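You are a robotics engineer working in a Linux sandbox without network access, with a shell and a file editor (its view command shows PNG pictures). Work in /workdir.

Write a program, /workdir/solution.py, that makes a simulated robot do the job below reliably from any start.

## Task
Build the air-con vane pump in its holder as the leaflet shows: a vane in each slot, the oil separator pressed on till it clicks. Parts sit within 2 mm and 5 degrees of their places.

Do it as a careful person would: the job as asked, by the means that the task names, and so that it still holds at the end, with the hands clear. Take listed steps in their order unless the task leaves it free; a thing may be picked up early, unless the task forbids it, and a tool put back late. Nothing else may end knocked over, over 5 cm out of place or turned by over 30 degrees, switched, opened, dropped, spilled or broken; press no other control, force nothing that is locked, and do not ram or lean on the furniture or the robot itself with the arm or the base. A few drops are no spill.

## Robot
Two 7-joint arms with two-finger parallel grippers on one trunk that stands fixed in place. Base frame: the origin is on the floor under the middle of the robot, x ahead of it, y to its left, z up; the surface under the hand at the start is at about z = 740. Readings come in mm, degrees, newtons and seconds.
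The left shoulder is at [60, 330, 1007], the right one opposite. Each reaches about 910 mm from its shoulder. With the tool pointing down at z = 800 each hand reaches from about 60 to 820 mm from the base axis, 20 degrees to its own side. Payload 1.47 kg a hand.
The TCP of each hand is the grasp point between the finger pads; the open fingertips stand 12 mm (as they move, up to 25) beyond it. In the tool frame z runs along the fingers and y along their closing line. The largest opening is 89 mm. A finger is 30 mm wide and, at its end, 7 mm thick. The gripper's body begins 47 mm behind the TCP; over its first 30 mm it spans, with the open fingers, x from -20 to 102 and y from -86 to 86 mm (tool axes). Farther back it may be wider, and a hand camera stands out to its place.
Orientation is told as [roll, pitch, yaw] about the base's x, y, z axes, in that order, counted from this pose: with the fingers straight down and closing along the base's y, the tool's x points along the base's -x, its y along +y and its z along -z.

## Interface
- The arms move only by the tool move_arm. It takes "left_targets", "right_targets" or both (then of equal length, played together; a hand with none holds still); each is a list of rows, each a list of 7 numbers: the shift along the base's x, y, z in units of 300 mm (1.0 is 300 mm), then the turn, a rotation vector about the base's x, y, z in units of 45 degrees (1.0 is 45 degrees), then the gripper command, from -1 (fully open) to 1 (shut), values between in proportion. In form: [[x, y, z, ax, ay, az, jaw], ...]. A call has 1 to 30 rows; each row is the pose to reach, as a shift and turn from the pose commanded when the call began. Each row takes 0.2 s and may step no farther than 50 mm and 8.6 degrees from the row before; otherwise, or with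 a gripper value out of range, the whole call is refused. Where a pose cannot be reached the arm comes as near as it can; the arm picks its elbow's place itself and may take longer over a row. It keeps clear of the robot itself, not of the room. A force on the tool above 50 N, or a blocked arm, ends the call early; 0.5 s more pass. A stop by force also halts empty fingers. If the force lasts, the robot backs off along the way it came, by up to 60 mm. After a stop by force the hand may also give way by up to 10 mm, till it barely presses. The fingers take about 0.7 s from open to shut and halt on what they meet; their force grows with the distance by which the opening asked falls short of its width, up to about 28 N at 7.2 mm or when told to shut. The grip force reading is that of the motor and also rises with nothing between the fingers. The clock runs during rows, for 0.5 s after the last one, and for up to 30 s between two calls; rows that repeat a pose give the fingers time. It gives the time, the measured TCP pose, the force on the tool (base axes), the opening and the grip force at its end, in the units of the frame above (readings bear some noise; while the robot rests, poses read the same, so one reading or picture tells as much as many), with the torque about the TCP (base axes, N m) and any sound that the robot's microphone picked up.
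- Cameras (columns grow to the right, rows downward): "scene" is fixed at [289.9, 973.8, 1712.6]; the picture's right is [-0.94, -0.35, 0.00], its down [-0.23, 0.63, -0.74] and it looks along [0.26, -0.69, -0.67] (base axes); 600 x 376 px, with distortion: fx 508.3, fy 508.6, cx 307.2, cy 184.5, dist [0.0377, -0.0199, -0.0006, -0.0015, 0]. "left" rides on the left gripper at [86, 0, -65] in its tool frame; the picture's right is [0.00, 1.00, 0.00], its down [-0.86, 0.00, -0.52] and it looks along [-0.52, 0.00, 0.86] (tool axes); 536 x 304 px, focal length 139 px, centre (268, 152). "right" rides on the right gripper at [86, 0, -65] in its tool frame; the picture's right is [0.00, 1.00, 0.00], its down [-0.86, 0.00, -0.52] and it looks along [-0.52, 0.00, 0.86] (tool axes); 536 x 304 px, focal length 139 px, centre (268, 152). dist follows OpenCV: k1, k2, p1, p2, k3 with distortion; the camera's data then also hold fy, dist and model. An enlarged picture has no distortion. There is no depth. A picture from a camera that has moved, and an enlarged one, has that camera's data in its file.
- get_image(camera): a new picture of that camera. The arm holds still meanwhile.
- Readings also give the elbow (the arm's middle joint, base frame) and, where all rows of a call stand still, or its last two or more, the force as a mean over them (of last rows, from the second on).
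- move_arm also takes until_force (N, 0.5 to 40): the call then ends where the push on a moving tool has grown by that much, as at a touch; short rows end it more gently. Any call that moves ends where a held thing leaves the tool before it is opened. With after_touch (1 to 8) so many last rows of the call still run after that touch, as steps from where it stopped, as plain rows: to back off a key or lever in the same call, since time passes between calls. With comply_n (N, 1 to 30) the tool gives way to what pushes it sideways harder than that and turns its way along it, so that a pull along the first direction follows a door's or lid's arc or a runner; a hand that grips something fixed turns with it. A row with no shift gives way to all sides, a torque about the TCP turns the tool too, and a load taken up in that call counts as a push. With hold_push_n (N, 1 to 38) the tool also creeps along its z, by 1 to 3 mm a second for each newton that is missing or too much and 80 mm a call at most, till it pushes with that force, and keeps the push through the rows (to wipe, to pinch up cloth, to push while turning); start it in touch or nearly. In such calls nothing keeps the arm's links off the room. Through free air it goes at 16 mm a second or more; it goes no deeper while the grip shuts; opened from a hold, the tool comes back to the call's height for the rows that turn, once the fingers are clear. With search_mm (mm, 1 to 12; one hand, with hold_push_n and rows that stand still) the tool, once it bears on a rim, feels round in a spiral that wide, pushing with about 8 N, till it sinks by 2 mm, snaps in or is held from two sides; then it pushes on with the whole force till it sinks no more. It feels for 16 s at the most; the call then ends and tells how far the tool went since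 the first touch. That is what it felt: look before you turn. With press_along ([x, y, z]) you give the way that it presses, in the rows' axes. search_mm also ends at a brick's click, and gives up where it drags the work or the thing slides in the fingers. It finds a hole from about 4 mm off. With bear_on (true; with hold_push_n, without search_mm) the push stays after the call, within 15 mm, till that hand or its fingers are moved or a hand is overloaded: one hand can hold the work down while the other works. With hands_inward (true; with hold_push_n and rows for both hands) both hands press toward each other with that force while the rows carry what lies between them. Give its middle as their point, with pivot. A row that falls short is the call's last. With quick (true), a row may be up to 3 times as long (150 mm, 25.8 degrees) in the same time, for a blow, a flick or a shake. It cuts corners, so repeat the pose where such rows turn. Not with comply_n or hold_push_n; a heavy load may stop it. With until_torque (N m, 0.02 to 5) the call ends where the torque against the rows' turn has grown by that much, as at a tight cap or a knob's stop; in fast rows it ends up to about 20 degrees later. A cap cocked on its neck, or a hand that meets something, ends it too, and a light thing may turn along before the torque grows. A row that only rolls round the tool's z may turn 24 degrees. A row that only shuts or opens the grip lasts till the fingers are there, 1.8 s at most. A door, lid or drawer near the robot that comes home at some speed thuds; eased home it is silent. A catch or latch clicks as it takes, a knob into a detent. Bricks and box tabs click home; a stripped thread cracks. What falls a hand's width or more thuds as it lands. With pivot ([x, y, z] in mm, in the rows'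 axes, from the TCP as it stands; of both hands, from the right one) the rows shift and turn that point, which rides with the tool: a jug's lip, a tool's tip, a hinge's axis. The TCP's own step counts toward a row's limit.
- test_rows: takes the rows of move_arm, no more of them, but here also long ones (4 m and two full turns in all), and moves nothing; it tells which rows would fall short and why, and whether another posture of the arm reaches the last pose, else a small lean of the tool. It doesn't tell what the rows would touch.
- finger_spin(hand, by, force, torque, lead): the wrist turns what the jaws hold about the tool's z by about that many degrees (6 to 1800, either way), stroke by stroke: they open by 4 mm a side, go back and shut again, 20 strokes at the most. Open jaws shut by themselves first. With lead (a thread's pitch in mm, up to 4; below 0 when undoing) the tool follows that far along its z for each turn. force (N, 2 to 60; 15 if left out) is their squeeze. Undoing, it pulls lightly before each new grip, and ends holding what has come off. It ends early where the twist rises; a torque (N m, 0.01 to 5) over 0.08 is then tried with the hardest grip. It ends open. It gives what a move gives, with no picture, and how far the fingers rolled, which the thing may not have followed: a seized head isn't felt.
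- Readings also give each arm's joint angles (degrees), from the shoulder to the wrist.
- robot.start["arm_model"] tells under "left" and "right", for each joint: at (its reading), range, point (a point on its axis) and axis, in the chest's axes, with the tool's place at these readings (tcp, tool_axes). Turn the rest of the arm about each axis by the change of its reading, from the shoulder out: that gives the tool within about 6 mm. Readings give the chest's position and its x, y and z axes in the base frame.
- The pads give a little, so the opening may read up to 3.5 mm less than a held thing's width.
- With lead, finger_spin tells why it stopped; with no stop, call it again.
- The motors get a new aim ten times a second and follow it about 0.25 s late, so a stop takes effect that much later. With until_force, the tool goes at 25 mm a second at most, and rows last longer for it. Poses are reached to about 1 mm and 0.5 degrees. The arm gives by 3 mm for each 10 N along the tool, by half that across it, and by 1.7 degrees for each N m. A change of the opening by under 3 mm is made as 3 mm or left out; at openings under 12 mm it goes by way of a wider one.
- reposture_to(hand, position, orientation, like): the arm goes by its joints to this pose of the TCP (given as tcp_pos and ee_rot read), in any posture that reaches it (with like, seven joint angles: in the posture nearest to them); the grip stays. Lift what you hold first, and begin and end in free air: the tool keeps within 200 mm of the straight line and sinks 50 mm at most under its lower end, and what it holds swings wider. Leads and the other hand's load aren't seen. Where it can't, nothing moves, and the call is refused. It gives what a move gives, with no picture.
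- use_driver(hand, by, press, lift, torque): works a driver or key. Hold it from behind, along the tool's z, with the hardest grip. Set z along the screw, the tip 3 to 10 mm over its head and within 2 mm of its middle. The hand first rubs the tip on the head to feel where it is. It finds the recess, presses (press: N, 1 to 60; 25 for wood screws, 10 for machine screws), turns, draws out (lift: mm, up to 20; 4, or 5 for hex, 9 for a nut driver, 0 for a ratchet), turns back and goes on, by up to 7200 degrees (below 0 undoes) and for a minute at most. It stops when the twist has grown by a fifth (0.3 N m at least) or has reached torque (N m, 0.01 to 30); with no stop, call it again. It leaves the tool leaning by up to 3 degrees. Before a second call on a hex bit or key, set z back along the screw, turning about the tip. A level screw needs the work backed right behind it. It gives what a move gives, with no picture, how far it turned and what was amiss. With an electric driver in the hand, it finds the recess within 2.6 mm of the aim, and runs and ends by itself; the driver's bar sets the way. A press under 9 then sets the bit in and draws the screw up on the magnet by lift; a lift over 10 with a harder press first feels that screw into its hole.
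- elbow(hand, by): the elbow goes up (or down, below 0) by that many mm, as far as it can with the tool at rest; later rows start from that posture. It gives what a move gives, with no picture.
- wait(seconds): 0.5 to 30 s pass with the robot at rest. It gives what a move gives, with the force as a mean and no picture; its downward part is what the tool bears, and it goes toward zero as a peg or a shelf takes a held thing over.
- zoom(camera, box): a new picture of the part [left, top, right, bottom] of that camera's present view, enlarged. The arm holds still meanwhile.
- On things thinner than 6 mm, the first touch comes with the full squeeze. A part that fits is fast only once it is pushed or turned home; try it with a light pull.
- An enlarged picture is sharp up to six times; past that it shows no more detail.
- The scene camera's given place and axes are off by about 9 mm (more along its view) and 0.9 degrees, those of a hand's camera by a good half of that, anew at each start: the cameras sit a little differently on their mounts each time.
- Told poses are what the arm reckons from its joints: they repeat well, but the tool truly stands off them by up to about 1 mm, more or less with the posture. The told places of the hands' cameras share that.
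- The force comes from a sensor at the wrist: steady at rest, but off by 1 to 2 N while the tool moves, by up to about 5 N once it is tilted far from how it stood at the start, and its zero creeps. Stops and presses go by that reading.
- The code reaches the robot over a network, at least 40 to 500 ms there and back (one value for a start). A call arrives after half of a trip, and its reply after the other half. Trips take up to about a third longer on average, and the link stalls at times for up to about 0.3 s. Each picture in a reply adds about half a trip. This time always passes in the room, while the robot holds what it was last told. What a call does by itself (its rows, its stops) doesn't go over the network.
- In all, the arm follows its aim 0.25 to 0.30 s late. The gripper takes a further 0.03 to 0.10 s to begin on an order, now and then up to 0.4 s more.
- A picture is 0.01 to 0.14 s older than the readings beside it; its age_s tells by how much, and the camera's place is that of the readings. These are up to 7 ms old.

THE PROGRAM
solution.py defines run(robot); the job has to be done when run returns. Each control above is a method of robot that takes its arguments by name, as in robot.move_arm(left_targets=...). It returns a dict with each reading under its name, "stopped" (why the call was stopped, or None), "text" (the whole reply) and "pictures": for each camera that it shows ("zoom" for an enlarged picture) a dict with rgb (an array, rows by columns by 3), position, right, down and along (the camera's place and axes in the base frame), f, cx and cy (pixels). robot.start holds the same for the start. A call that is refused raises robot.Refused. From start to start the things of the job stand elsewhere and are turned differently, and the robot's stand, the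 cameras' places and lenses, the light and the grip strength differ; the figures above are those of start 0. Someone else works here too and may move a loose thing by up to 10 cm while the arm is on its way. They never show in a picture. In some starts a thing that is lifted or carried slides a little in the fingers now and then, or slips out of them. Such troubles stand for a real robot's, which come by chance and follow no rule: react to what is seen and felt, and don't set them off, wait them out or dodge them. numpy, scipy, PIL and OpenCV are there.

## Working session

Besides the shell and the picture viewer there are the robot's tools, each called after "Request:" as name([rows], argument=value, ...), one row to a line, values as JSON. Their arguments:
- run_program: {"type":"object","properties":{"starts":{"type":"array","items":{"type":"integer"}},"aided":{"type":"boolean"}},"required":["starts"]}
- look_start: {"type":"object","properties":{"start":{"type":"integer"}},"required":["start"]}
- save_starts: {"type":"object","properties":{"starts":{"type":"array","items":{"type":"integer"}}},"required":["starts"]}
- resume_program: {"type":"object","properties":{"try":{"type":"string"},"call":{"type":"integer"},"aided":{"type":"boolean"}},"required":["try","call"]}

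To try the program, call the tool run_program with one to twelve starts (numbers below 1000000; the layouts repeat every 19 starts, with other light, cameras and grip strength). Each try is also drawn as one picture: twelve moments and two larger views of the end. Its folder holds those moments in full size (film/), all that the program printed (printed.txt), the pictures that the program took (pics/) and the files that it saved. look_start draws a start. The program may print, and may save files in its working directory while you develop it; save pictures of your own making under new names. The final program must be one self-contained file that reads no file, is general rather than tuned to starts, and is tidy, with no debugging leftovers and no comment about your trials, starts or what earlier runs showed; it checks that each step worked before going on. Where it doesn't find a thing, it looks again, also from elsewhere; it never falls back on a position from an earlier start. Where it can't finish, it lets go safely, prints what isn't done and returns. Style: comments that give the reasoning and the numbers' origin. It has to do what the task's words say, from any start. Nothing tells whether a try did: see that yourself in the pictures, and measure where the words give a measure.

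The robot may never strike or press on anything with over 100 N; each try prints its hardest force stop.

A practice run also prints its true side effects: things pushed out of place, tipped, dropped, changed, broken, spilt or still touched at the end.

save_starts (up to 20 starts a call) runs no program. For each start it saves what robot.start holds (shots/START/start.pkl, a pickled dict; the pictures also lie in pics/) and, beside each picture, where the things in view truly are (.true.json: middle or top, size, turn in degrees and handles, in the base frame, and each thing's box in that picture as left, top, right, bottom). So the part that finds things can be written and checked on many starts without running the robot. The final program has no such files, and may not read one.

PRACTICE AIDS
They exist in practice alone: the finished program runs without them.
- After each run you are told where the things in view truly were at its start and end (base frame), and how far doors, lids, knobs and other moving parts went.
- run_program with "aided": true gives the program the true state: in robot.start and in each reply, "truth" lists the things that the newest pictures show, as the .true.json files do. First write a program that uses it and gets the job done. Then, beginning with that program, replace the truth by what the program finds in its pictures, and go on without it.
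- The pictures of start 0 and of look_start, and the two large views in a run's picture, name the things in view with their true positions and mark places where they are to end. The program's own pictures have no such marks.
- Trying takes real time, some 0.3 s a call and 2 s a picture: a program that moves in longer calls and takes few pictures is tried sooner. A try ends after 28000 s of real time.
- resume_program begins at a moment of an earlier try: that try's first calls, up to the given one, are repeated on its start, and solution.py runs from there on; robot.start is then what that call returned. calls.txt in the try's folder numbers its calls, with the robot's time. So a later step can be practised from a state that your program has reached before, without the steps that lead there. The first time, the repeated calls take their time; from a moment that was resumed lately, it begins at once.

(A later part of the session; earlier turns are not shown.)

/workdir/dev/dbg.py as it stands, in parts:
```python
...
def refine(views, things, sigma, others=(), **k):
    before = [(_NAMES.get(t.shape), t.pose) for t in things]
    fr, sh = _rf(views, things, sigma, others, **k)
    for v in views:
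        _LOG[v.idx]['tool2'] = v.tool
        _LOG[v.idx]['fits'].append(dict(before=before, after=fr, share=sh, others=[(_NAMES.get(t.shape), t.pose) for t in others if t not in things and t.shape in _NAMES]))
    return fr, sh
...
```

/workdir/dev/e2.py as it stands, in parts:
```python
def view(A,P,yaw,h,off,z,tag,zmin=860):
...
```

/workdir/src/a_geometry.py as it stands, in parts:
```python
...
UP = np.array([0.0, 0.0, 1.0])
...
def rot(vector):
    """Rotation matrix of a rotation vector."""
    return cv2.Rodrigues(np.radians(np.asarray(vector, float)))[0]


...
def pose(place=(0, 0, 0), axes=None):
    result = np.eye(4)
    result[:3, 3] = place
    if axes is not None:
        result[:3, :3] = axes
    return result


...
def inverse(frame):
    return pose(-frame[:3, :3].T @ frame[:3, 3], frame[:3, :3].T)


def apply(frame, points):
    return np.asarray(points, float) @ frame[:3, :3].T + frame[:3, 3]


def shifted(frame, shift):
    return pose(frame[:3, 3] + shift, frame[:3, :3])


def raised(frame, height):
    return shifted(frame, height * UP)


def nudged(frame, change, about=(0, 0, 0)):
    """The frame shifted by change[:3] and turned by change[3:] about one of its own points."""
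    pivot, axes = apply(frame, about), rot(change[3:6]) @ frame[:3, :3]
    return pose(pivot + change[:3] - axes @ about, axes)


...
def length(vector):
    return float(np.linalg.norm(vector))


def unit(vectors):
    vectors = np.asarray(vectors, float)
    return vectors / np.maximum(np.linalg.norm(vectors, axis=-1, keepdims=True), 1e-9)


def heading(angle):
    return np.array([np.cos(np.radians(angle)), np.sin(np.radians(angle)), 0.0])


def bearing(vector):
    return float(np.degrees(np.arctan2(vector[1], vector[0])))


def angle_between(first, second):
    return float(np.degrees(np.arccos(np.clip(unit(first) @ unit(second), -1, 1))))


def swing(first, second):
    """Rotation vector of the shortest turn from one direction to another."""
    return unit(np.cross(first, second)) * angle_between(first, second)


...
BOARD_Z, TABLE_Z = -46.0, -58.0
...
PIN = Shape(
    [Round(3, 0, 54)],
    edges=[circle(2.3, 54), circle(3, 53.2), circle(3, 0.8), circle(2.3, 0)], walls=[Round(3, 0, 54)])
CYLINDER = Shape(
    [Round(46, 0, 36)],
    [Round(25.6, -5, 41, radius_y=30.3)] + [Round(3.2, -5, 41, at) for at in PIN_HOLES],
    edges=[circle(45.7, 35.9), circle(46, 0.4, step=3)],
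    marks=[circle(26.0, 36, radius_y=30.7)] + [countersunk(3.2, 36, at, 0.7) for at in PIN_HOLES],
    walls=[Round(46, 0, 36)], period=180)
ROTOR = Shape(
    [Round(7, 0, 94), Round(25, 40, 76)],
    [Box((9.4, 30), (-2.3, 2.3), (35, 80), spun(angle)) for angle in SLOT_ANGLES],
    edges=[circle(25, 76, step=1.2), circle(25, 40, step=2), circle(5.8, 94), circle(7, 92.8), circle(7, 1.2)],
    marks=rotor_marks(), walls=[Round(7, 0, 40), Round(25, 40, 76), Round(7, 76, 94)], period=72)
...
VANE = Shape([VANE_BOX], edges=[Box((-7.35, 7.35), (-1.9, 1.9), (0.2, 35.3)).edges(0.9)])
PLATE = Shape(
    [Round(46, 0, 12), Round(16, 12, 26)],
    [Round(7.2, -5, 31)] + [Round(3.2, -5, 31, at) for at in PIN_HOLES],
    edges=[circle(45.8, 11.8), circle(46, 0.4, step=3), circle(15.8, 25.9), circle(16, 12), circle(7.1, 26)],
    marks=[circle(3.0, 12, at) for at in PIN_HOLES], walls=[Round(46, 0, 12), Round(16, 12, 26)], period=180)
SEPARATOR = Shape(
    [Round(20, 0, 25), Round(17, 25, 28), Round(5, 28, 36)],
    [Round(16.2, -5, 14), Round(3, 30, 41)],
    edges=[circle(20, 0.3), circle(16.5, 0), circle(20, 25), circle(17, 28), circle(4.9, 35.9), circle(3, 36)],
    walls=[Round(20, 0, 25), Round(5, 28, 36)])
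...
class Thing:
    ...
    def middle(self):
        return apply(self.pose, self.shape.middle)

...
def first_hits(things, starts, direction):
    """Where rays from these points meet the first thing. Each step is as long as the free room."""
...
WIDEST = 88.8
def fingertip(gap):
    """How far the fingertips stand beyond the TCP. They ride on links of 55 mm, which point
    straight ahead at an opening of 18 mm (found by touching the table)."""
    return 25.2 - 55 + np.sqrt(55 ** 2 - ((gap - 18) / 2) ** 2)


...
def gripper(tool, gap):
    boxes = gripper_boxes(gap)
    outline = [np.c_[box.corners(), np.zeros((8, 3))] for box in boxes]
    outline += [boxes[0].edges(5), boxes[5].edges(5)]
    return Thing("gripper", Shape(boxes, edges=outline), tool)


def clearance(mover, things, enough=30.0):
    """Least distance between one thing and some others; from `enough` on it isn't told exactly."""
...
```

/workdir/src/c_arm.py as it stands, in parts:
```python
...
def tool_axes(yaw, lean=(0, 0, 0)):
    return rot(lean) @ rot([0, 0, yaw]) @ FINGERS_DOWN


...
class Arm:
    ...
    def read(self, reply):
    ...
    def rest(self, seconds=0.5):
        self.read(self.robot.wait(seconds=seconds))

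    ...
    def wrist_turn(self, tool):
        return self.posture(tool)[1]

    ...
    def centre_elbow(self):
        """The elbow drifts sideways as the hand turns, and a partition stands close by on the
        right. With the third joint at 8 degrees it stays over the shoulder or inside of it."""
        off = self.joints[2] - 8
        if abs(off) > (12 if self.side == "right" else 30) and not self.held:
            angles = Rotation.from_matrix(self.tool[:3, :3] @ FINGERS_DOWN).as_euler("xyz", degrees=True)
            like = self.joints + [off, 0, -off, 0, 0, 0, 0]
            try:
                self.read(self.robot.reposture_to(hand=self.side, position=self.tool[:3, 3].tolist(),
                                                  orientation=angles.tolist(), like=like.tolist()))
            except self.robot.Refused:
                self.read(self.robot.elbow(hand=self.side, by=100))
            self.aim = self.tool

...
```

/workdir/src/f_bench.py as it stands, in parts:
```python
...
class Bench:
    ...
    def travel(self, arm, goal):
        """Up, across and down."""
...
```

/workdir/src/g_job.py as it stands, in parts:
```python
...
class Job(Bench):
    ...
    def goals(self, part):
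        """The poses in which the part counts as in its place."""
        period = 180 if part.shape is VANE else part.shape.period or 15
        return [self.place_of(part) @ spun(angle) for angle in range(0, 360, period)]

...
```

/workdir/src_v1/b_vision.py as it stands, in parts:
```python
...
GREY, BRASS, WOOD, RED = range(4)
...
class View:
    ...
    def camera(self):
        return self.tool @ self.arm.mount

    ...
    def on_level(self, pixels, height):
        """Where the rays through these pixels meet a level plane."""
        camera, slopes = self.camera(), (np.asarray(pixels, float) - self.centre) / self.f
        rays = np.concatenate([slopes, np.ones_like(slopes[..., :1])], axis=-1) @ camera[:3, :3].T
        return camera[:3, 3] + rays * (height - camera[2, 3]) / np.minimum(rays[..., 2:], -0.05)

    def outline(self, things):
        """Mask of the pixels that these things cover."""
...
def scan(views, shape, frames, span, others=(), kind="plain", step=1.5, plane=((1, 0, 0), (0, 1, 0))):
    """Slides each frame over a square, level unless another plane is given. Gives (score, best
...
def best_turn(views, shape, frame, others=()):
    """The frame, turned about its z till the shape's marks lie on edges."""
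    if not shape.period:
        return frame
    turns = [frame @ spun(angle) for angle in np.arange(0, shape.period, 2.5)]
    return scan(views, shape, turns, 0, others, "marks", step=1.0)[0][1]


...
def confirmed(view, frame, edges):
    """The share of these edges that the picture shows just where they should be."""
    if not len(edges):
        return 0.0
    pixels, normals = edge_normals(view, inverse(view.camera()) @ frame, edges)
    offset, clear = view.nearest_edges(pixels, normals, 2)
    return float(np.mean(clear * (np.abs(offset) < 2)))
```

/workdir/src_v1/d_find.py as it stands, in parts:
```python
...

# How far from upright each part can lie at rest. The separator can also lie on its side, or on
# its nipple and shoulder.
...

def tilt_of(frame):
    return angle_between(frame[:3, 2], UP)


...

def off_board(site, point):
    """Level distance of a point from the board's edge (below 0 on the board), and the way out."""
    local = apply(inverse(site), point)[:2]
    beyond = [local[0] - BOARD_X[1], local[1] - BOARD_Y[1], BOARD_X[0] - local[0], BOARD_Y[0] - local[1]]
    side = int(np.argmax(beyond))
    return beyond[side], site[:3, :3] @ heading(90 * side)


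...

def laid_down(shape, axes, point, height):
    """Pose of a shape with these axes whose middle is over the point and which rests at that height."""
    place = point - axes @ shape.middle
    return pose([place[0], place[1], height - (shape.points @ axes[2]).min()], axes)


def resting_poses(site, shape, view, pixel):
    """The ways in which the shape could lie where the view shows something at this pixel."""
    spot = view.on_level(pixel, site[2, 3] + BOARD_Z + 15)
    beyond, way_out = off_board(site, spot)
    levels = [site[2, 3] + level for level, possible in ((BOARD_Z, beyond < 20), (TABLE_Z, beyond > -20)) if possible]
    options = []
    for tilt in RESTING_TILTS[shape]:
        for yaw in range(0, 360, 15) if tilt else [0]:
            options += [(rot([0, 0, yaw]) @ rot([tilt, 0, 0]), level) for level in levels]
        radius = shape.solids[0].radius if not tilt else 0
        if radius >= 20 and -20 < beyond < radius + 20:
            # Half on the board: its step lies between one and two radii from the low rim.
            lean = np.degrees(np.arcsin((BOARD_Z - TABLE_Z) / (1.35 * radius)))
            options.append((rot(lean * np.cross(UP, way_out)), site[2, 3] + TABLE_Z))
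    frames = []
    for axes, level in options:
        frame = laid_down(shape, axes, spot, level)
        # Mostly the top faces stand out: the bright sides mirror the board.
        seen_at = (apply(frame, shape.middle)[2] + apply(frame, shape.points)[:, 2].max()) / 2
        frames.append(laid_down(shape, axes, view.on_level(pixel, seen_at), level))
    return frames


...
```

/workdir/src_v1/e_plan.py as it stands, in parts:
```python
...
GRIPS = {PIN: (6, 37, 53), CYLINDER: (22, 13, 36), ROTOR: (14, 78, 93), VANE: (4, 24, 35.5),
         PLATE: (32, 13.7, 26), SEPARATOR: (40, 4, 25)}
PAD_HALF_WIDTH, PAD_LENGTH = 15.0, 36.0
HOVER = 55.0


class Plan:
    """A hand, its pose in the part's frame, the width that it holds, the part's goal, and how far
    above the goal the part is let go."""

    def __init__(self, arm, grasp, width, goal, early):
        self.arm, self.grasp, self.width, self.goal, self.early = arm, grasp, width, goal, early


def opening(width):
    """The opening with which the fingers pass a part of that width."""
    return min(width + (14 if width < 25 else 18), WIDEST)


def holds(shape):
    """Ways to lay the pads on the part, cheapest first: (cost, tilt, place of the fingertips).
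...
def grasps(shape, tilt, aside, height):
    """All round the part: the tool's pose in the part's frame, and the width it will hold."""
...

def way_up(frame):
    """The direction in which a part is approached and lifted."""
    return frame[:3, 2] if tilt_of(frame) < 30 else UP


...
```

```bash
cd /workdir; cut -d' ' -f4- runs/014_start9/log.txt | cut -c1-130; for s in 0 9 15; do grep -c . runs/014_start$s/log.txt; grep "#\|end;\|park\|didn" runs/014_start$s/log.txt | cut -c1-200| head -8; sed 's/\] \[/]|[/g' runs/014_start$s/joints.txt | awk -F'|' '{split($1,a," "); print a[1],a[2],$4,$5,$6}' | head -9; done
```

```text
right 45 45 ok [192.21  32.    40.23] j [  24.   17.   13.  113.   60.   38. -145.]
right 45 90 ok [192.21  77.    40.23] j [  23.   17.   13.  113.   60.   38. -100.]
right 45 180 ok [192.21 167.    40.23] j [ 23.  17.  14. 114.  60.  37. -10.]
right 45 270 ok [192.21 257.    40.23] j [ 25.  17.  11. 113.  61.  38.  79.]
right 45 0 no 347.00
right 75 90 ok [213.15  40.52  61.48] j [  20.   22.    7.  118.  100.   59. -139.]
right 75 270 ok [213.15 220.52  61.48] j [ 19.  22.   8. 118.  99.  59.  41.]
left 45 45 ok [250.72  19.34  53.84] j [  17.    4.   -4.  127.   59.   54. -160.]
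left 45 90 ok [250.72  64.34  53.84] j [  15.    4.   -1.  127.   58.   54. -115.]
left 45 180 ok [250.72 154.34  53.84] j [  6.   4.   8. 127.  58.  54. -25.]
left 45 270 ok [250.72 244.34  53.84] j [  2.   4.  12. 128.  58.  53.  65.]
left 45 0 ok [250.72 334.34  53.84] j [ -3.   4.  17. 128.  57.  53. 155.]
left 75 90 ok [255.64  37.98  76.62] j [   7.   15.   -5.  128.   83.   78. -142.]
left 75 270 ok [255.64 217.98  76.62] j [  0.  14.   2. 128.  82.  76.  38.]
end; cpu 0.58 elbow min y -343.00
15
[150s c38 v-1] end; cpu 0.59 elbow min y -335.90
1 reposture_to [436, -152, 1019] [26, -12, -1, 121, 0, 71, -155] [52, -335, 1305]
2 move_arm [437, -152, 1020] [26, -12, -1, 121, 0, 71, -155] [52, -335, 1305]
3 move_arm [450, -240, 960] [16, -12, -3, 131, -1, 61, -106] [49, -336, 1304]
4 move_arm [500, 65, 930] [26, 14, 7, 116, 61, 41, -148] [167, -270, 1278]
5 move_arm [451, -240, 960] [15, -12, -2, 131, 0, 61, -107] [49, -335, 1304]
6 move_arm [500, 65, 930] [24, 14, 9, 116, 61, 40, -103] [169, -272, 1278]
7 move_arm [450, -241, 960] [14, -12, -1, 131, 0, 61, -107] [49, -334, 1304]
8 move_arm [500, 65, 930] [22, 14, 11, 116, 61, 40, -13] [169, -274, 1278]
9 move_arm [451, -241, 960] [13, -13, 0, 132, 0, 61, -107] [48, -333, 1304]
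15
[154s c38 v-1] end; cpu 0.58 elbow min y -343.00
1 reposture_to [378, -100, 1082] [30, -17, 5, 115, 2, 82, -146] [28, -343, 1303]
2 reposture_to [378, -100, 1082] [30, -17, 5, 115, 2, 82, -146] [28, -343, 1303]
3 move_arm [378, -100, 1082] [30, -17, 5, 115, 2, 82, -146] [28, -343, 1303]
4 move_arm [450, -191, 960] [18, -10, 2, 129, 0, 61, -101] [61, -328, 1305]
5 move_arm [500, 89, 930] [24, 17, 13, 113, 60, 38, -145] [177, -266, 1273]
6 move_arm [451, -191, 960] [17, -10, 3, 129, 1, 61, -101] [60, -327, 1305]
7 move_arm [500, 90, 930] [23, 17, 13, 113, 60, 38, -100] [178, -267, 1273]
8 move_arm [450, -191, 960] [16, -10, 4, 129, 1, 61, -101] [59, -327, 1305]
9 move_arm [500, 90, 929] [23, 17, 14, 114, 60, 37, -10] [178, -267, 1273]
15
[190s c53 v-1] end; cpu 0.73 elbow min y -347.10
1 reposture_to [489, -336, 1042] [-28, -11, 25, 115, 5, 75, 175] [63, -307, 1304]
2 move_arm [489, -336, 1042] [-28, -11, 25, 115, 5, 75, 175] [63, -306, 1304]
3 reposture_to [489, -336, 1042] [-28, -11, 25, 115, 5, 75, 175] [63, -307, 1304]
4 move_arm [459, -339, 978] [-3, -14, 1, 130, 0, 64, -57] [41, -328, 1304]
5 move_arm [450, -340, 960] [5, -15, -6, 133, -2, 61, -120] [37, -337, 1304]
6 reposture_to [450, -340, 960] [-4, -15, 3, 133, 1, 61, -122] [37, -326, 1304]
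7 move_arm [500, 15, 930] [14, 10, 13, 121, 60, 44, -152] [157, -293, 1286]
8 move_arm [450, -341, 960] [-7, -15, 5, 134, 2, 61, -123] [36, -323, 1304]
9 move_arm [500, 16, 930] [10, 11, 18, 121, 59, 43, -106] [159, -296, 1286]
```

```bash
cd /workdir; python3 - <<'E'
def sub(f,a,b,n=1):
    s=open(f).read(); assert a in s,(f,a); open(f,'w').write(s.replace(a,b,n))
def between(f,a,b,new):
    s=open(f).read(); i=s.index(a); j=s.index(b,i) if b else len(s); open(f,'w').write(s[:i]+new+s[j:])
C='src/c_arm.py'
sub(C,"With the third joint at 8 degrees","With the third joint near 10 degrees")
sub(C,"""off = self.joints[2] - 8
        if abs(off) > (12 if""","""off = self.joints[2] - 10
        if abs(off) > (15 if""")
D='src/d_find.py'
between(D,"# How far from upright each part","def tilt_of",'''# The turns from upright in which each part can lie at rest. The separator can also lie on its
# nipple and shoulder.
RESTING = {PIN: [(90, 0, 0), (0, 0, 0)], CYLINDER: [(0, 0, 0)], ROTOR: [(0, 0, 0), (90, 0, 0)],
           VANE: [(90, 0, 0), (0, 90, 0), (0, 0, 0)], PLATE: [(0, 0, 0)],
           SEPARATOR: [(0, 0, 0), (90, 0, 0), (148, 0, 0)]}
SMALL = (PIN, VANE)


''')
between(D,"def off_board(","def laid_down(","")
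between(D,"def resting_poses(","",'''def resting_poses(things, shape, view, pixel):
    """The ways in which the shape could lie where the view shows something at this pixel."""
    eye = view.camera()[:3, 3]
    behind = first_hits(things, eye, unit(view.on_level(pixel, 0) - eye))
    spot = view.on_level(pixel, behind[2] + (4 if shape in SMALL else 20))
    radius = 0.9 * shape.middle[2] if shape in SMALL else shape.solids[-2 if shape is PLATE else 0].radius
    ring = np.array([heading(angle) for angle in range(0, 360, 15)])
    grounds = first_hits(things, spot + max(radius, 16) * ring + 20 * UP, -UP)[:, 2]
    levels = {round(level) for level in np.percentile(grounds, (15, 50, 85), method="nearest")}
    options = []
    for turn in RESTING[shape]:
        yaws = range(0, 180 if shape in SMALL else 360, 15) if any(turn) or shape is VANE else [0]
        options += [(rot([0, 0, yaw]) @ rot(turn), level) for yaw in yaws for level in levels]
    # A part may also lean on a step, which then lies between one and two radii from its low side.
    if shape in SMALL:
        for way, step, low in zip(ring, grounds - np.roll(grounds, 12), np.roll(grounds, 12)):
            if 3 < step < 1.2 * radius:
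                lean = np.degrees(np.arcsin(step / (1.7 * radius)))
                options.append((rot([0, 0, bearing(way) + 90]) @ rot([90 - lean, 0, 0]), low))
    elif shape is not ROTOR and 3 < np.ptp(grounds):
        step = min(np.ptp(grounds), BOARD_Z - TABLE_Z)
        uphill = unit((np.minimum(grounds, grounds.min() + step) - grounds.min()) @ ring)
        options.append((rot(np.degrees(np.arcsin(step / (1.35 * radius))) * np.cross(uphill, UP)), grounds.min()))
    frames = []
    for axes, level in options:
        frame = laid_down(shape, axes, spot, level)
        # Mostly the top faces stand out: the bright sides mirror the board.
        seen_at = (apply(frame, shape.middle)[2] + apply(frame, shape.points)[:, 2].max()) / 2
        frames.append(laid_down(shape, axes, view.on_level(pixel, seen_at), level))
    return frames


def fit_loose(views, part, others):
    """Fits the part from its rough pose; gives the share of its edges that are confirmed."""
    shape = part.shape
    part.pose = best_turn(views, shape, part.pose, others)
    part.pose, share = refine(views, [part], [4, 4, 2, 5, 5, 5], others, reaches=(10, 7, 5, 3, 2))
    # One picture tells height and tilt poorly. But nothing leans by only a few degrees on a flat
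    # top, and the part has to bear on what is under it.
    upward = part.pose[2, :3]
    flats = [UP, unit(upward * [1, 1, 0])] if shape is not VANE else [*np.eye(3), *-np.eye(3)]
    flat = max(flats, key=lambda candidate: candidate @ upward)
    is_flat = angle_between(flat, upward) < (7 if shape in SMALL else 3.5)
    if is_flat:
        part.pose = nudged(part.pose, np.r_[0, 0, 0, swing(part.pose[:3, :3] @ flat, UP)], shape.middle)
    points = part.points()[::3]
    afloat = (points[:, 2] - first_hits(others, points + 2 * UP, -UP)[:, 2]).min()
    if abs(afloat) < 5:
        ray = part.middle() - views[0].camera()[:3, 3]
        part.pose = shifted(part.pose, -afloat * ray / ray[2])
    part.pose = best_turn(views, shape, part.pose, others)
    part.pose, share = refine(views, [part], [2, 2, 0.3, 0, 0, 3] if is_flat else [2, 2, 0.7, 2, 2, 2], others)
    return share


def recognise(view, pixel, shapes, things, room):
    """Which of the shapes lies at this pixel: (merit, thing), or None. The merit is the confirmed
    share of its edges, lessened as far as the colours disagree with its outline."""
    colours = view.colours()
    free = ~view.outline([*things, gripper(view.tool, view.gap)])
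    best = None
    for shape in shapes:
        own = colours == (BRASS if shape is SEPARATOR else GREY)
        frames = resting_poses(things + room, shape, view, pixel)
        for _, frame in scan([view], shape, frames, 0.4 * shape.size + 6, things, step=2.0)[:3]:
            thing = Thing("", shape, frame)
            share = fit_loose([view], thing, things + room)
            covered = view.outline([thing]) & free
            if covered.sum() < 0.4 * view.outline([thing]).sum() + 1:
                continue
            around = ndimage.binary_dilation(covered, iterations=12) & ~ndimage.binary_dilation(covered, iterations=3)
            spill = (own & around & free).sum() / max((around & free).sum(), 1)
            merit = share * min(own[covered].mean() / 0.35, 1) * (1 - spill)
            if best is None or merit > best[0]:
                best = merit, thing
    return best
''')
P='src/e_plan.py'
sub(P,'''PAD_HALF_WIDTH, PAD_LENGTH = 15.0, 36.0
''','''# A part that lies on its side or head is taken across, and passed to the other hand: the width,
# the stretch that is so wide, and places along it that leave one of the GRIPS free.
SIDE_GRIPS = {PIN: (6, 1, 53, (14, 40, 4, 50)), VANE: (15, 1, 34.5, (3, 32.5, -4, 39.5)),
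              ROTOR: (50, 40, 76, (57,)), SEPARATOR: (40, 0, 25, (12,))}
PAD_HALF_WIDTH, PAD_LENGTH = 15.0, 36.0
''')
between(P,"class Plan:","def opening(",'''class Plan:
    """A hand, its pose in the part's frame and the width that it holds. If the part can go to its
    place like that: its goal there, and how far above the goal it is let go."""

    def __init__(self, arm, grasp, width, goal=None, early=0):
        self.arm, self.grasp, self.width, self.goal, self.early = arm, grasp, width, goal, early


''')
between(P,"def way_up(","",'''def side_grasps(part):
    """Ways to take a lying part from above: (cost, tool pose at its deepest, width, points that the
    pads may touch). Last come a pin's or vane's ends, which serve only to lay it down elsewhere."""
    shape, axes = part.shape, part.pose[:3, :3]
    width, low, high, places = SIDE_GRIPS[shape]
    level = across = unit(np.cross(axes[:, 2], UP))
    if shape is VANE:
        across, width = (axes[:, 0], width) if abs(axes[2, 0]) < 0.7 else (axes[:, 1], 4)
    line = apply(part.pose, np.outer(np.arange(low, high), UP))
    families = [(0.3 * abs(place - shape.middle[2]), apply(part.pose, place * UP), across, width, line) for place in places]
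    if shape in SMALL:
        line = part.middle() + np.outer(np.linspace(-2.5, 2.5, 12), level)
        families += [(70, part.middle() + aside * level, axes[:, 2], 2 * shape.middle[2], line) for aside in (0, 12, -12)]
    for (cost, point, closing, width, line), side, tilt in itertools.product(families, (1, -1), (0, 10, -10, 20, -20, 32, -32)):
        x = unit(np.cross(side * closing, -UP))
        tool = np.c_[x, side * closing, np.cross(x, side * closing)] @ rot([0, tilt, 0])
        yield cost + abs(tilt), pose(point + (10 - fingertip(width)) * tool[:, 2], tool), width, line


class Planner:
    """Plans for one part. Tilt, poor contact, a strained arm, much turning and close neighbours
    all cost. `level` is the height of travel."""

    def __init__(self, arms, part, things, level):
        self.arms, self.part, self.level = arms, part, level
        self.others = [thing for thing in things if thing is not part]
        self.strains, self.rooms = {}, {}

    def strain(self, arm, tool, frame):
        """The cost of reaching this pose and the travel height over it, and the wrist's turn there."""
        key = arm.side, np.round(tool, 2).tobytes()
        if key not in self.strains:
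            lowest = min(apply(frame, self.part.shape.points)[:, 2].min(), tool[2, 3] - 30)
            cost = arm.strain(tool)
            if cost < np.inf:
                cost = max(cost, arm.strain(raised(tool, max(self.level - lowest, HOVER))))
            self.strains[key] = cost, arm.wrist_turn(tool) if cost < np.inf else 0
        return self.strains[key]

    def room(self, arm, tool, width):
        key = arm.side, np.round(tool, 2).tobytes()
        if key not in self.rooms:
            near = self.others + [gripper(one.tool, WIDEST) for one in self.arms if one is not arm and one.parked]
            self.rooms[key] = min(clearance(gripper(tool, gap), near, 10) for gap in (width, opening(width)))
        return self.rooms[key]

    def put_costs(self, arm, grasp, goals, turn):
        for goal in goals:
            cost, put_turn = self.strain(arm, goal @ grasp, goal)
            if cost < np.inf:
                yield cost + 0.03 * abs(put_turn - turn), goal

    def release(self, arm, grasp, width, goal, margin):
        """(cost, how early to let go). A vane slides the last of its way alone, as the fingers
        can't follow it past the rotor's stub."""
        options = [(np.inf, 0)]
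        for early in np.arange(14, 31, 2) if self.part.shape is VANE else [0]:
            room = self.room(arm, raised(goal @ grasp, early), width)
            if room > margin:
                options.append((0.7 * early + 3 * max(4 - room, 0) + 3 * max(early - 24, 0), early))
        return min(options)

    def for_held(self, arm, grasp, width, goals, turn, margin):
        """(cost, plan) that brings a part which is held like this to one of the goals."""
        least, best = np.inf, None
        for cost, goal in sorted(self.put_costs(arm, grasp, goals, turn), key=lambda option: option[0]):
            if cost < least:
                extra, early = self.release(arm, grasp, width, goal, margin)
                if cost + extra < least:
                    least, best = cost + extra, Plan(arm, grasp, width, goal, early)
        return least, best

    def for_upright(self, goals):
        """The cheapest plan that takes the part straight to one of the goals, or None."""
        part, best, least = self.part, None, np.inf
        for hold_cost, *hold in holds(part.shape):
            if hold_cost > least:
                break
            options = []
            for (grasp, width), arm in itertools.product(list(grasps(part.shape, *hold)), self.arms):
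                pick_cost, turn = self.strain(arm, part.pose @ grasp, part.pose)
                if pick_cost < np.inf:
                    pick_cost += hold_cost + 3 * arm.parked + 0.01 * abs(turn - arm.joints[6] - 180)
                    options += [(pick_cost + cost, arm, grasp, width, goal)
                                for cost, goal in self.put_costs(arm, grasp, goals, turn)]
            for cost, arm, grasp, width, goal in sorted(options, key=lambda option: option[0]):
                if cost >= least:
                    break
                room = self.room(arm, part.pose @ grasp, width)
                if room > 1.0:
                    extra, early = self.release(arm, grasp, width, goal, 1.2)
                    if cost + extra + 2 * (10 - room) < least:
                        best, least = Plan(arm, grasp, width, goal, early), cost + extra + 2 * (10 - room)
        return best

    def for_lying(self):
        """The cheapest plan that lifts a lying part, or None. The fingers go as deep as the ground
        lets them; their pads end 2 mm short of their tips."""
        part, best, least = self.part, None, np.inf
        options = [(cost + self.strain(arm, tool, part.pose)[0] + 0.01 * length(tool[:3, 3] - arm.shoulder), arm, tool, *rest)
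                   for cost, tool, *rest in side_grasps(part) for arm in self.arms]
        for cost, arm, tool, width, line in sorted(options, key=lambda option: option[0]):
            if cost >= least:
                break
            for _ in range(4):
                tool = raised(tool, max(0.3 - self.room(arm, tool, width), 0))
            x, _, z = apply(inverse(tool), line).T
            contact = np.sum((np.abs(x) < PAD_HALF_WIDTH - 0.5) & (z < fingertip(width) - 1.4))
            cost += 1.5 * max(14 - contact, 0) + 8 * max(2 - self.room(arm, raised(tool, 3), width + 4), 0)
            if contact > 2 and self.room(arm, tool, width) > 0.2 and cost < least:
                best, least = Plan(arm, inverse(part.pose) @ tool, width), cost
        return best

    def meeting(self, giver, given, taker, grasp, point):
        """(cost, the part's pose) at which two hands point at each other, each from its own side.
        The rotor is heavy enough to pivot between the taker's pads, if it leans that way."""
        apart = angle_between(given[:3, 2], grasp[:3, 2])
        tipping = np.cross(heading(-90 * giver.sign), UP)
        options = []
        for share in (0.5, 0.35, 0.65, 0.85):
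            wanted = [rot(lean * tipping) @ -UP for lean in (share * apart, (share - 1) * apart)]
            axes = Rotation.align_vectors(wanted, [given[:3, 2], grasp[:3, 2]])[0].as_matrix()
            frame = pose(point - axes @ self.part.shape.middle, axes)
            lean = max(share, 1 - share) * apart
            cost = giver.strain(frame @ given) + max(taker.strain(frame @ raised(grasp, back)) for back in (0, 100))
            cost += 0.2 * lean + 80 * (self.part.shape is ROTOR) * abs((frame @ grasp)[2, 0])
            options.append((cost if lean < 88 else np.inf, frame))
        return min(options, key=lambda option: option[0])

    def for_passing(self, giver, taker, goals, point):
        """The taker's plan and the part's pose as it changes hands near that point, or None."""
        given, best, least = inverse(giver.grasp), None, np.inf
        giving = [gripper(given, gap) for gap in (giver.width, opening(giver.width))]
        for hold_cost, *hold in holds(self.part.shape):
            if hold_cost > least:
                break
            for grasp, width in grasps(self.part.shape, *hold):
                cost, frame = self.meeting(giver, given, taker, grasp, point)
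                if hold_cost + cost >= least:
                    continue
                room = min(clearance(gripper(raised(grasp, back), gap), giving, 8)
                           for back, gap in ((0, width), (0, opening(width)), (40, WIDEST)))
                if room > 2.5:
                    extra, plan = self.for_held(taker, grasp, width, goals, taker.wrist_turn(frame @ grasp), 1.2)
                    cost += hold_cost + extra + 3 * (8 - room)
                    if cost < least:
                        best, least = (plan, frame), cost
        return best

    def for_pressing(self, top):
        """(hand, pose) in which the shut fingertips lie on this point, or None. Where the tool has
        to tilt, its lowest edge goes 1.5 mm past the point, so that it can't slip off. The nearer
        shoulder presses harder."""
        options = []
        for arm, yaw, tilt in itertools.product(self.arms, range(0, 360, 15), (0, 8, -8, 16, -16)):
            axes = tool_axes(yaw) @ rot([0, tilt, 0])
            tool = pose(top - axes @ [-np.sign(tilt) * (PAD_HALF_WIDTH - 1.5), 0, fingertip(0)], axes)
            cost, turn = self.strain(arm, tool, self.part.pose)
            cost += abs(tilt) + 0.03 * abs(turn - arm.joints[6] - 180) + 3 * arm.parked + 0.2 * length(top - arm.shoulder)
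            options.append((cost, arm, tool))
        for cost, arm, tool in sorted(options, key=lambda option: option[0]):
            if cost < np.inf and clearance(gripper(raised(tool, 3), 0), self.others) > 1.5:
                return arm, tool
        return None
''')
E
cat dev/e5.py; python3 -c "import numpy; print(numpy.__version__)"
```

```text
np.set_printoptions(precision=2, suppress=True, linewidth=220)
def run(robot):
    a=Arm(robot,'left');a.jaw=1
    T0=a.tool
    goal=shifted(T0,np.array([-0.5,0.3,0]))
    goal[:3,:3]=tool_axes(lean_and_yaw(T0)[1])
    top=raised(goal,17)
    def st(k): print(k,a.tool[:3,3]-top[:3,3],rot_vector(a.tool@inverse(goal)),a.force,a.torque,a.gap,[l[:150] for l in a.text.split('\n') if not l.startswith(('left','right','time','chest'))])
    a.open_to(20);a.straight(raised(goal,24));a.open_to(0);a.settle(raised(goal,22))
    a.straight(raised(goal,5),step=2,until_force=3);st('touch')
    for n in (6,10,15,20,25,30,38):
        a.read(robot.move_arm(left_targets=[[0,0,0,0,0,0,1]]*10,hold_push_n=n));st(n)
    a.aim=a.tool;a.straight(raised(a.tool,60));st('up')
    a.open_to(88)
    robot.get_image(camera='left')
2.3.5
```

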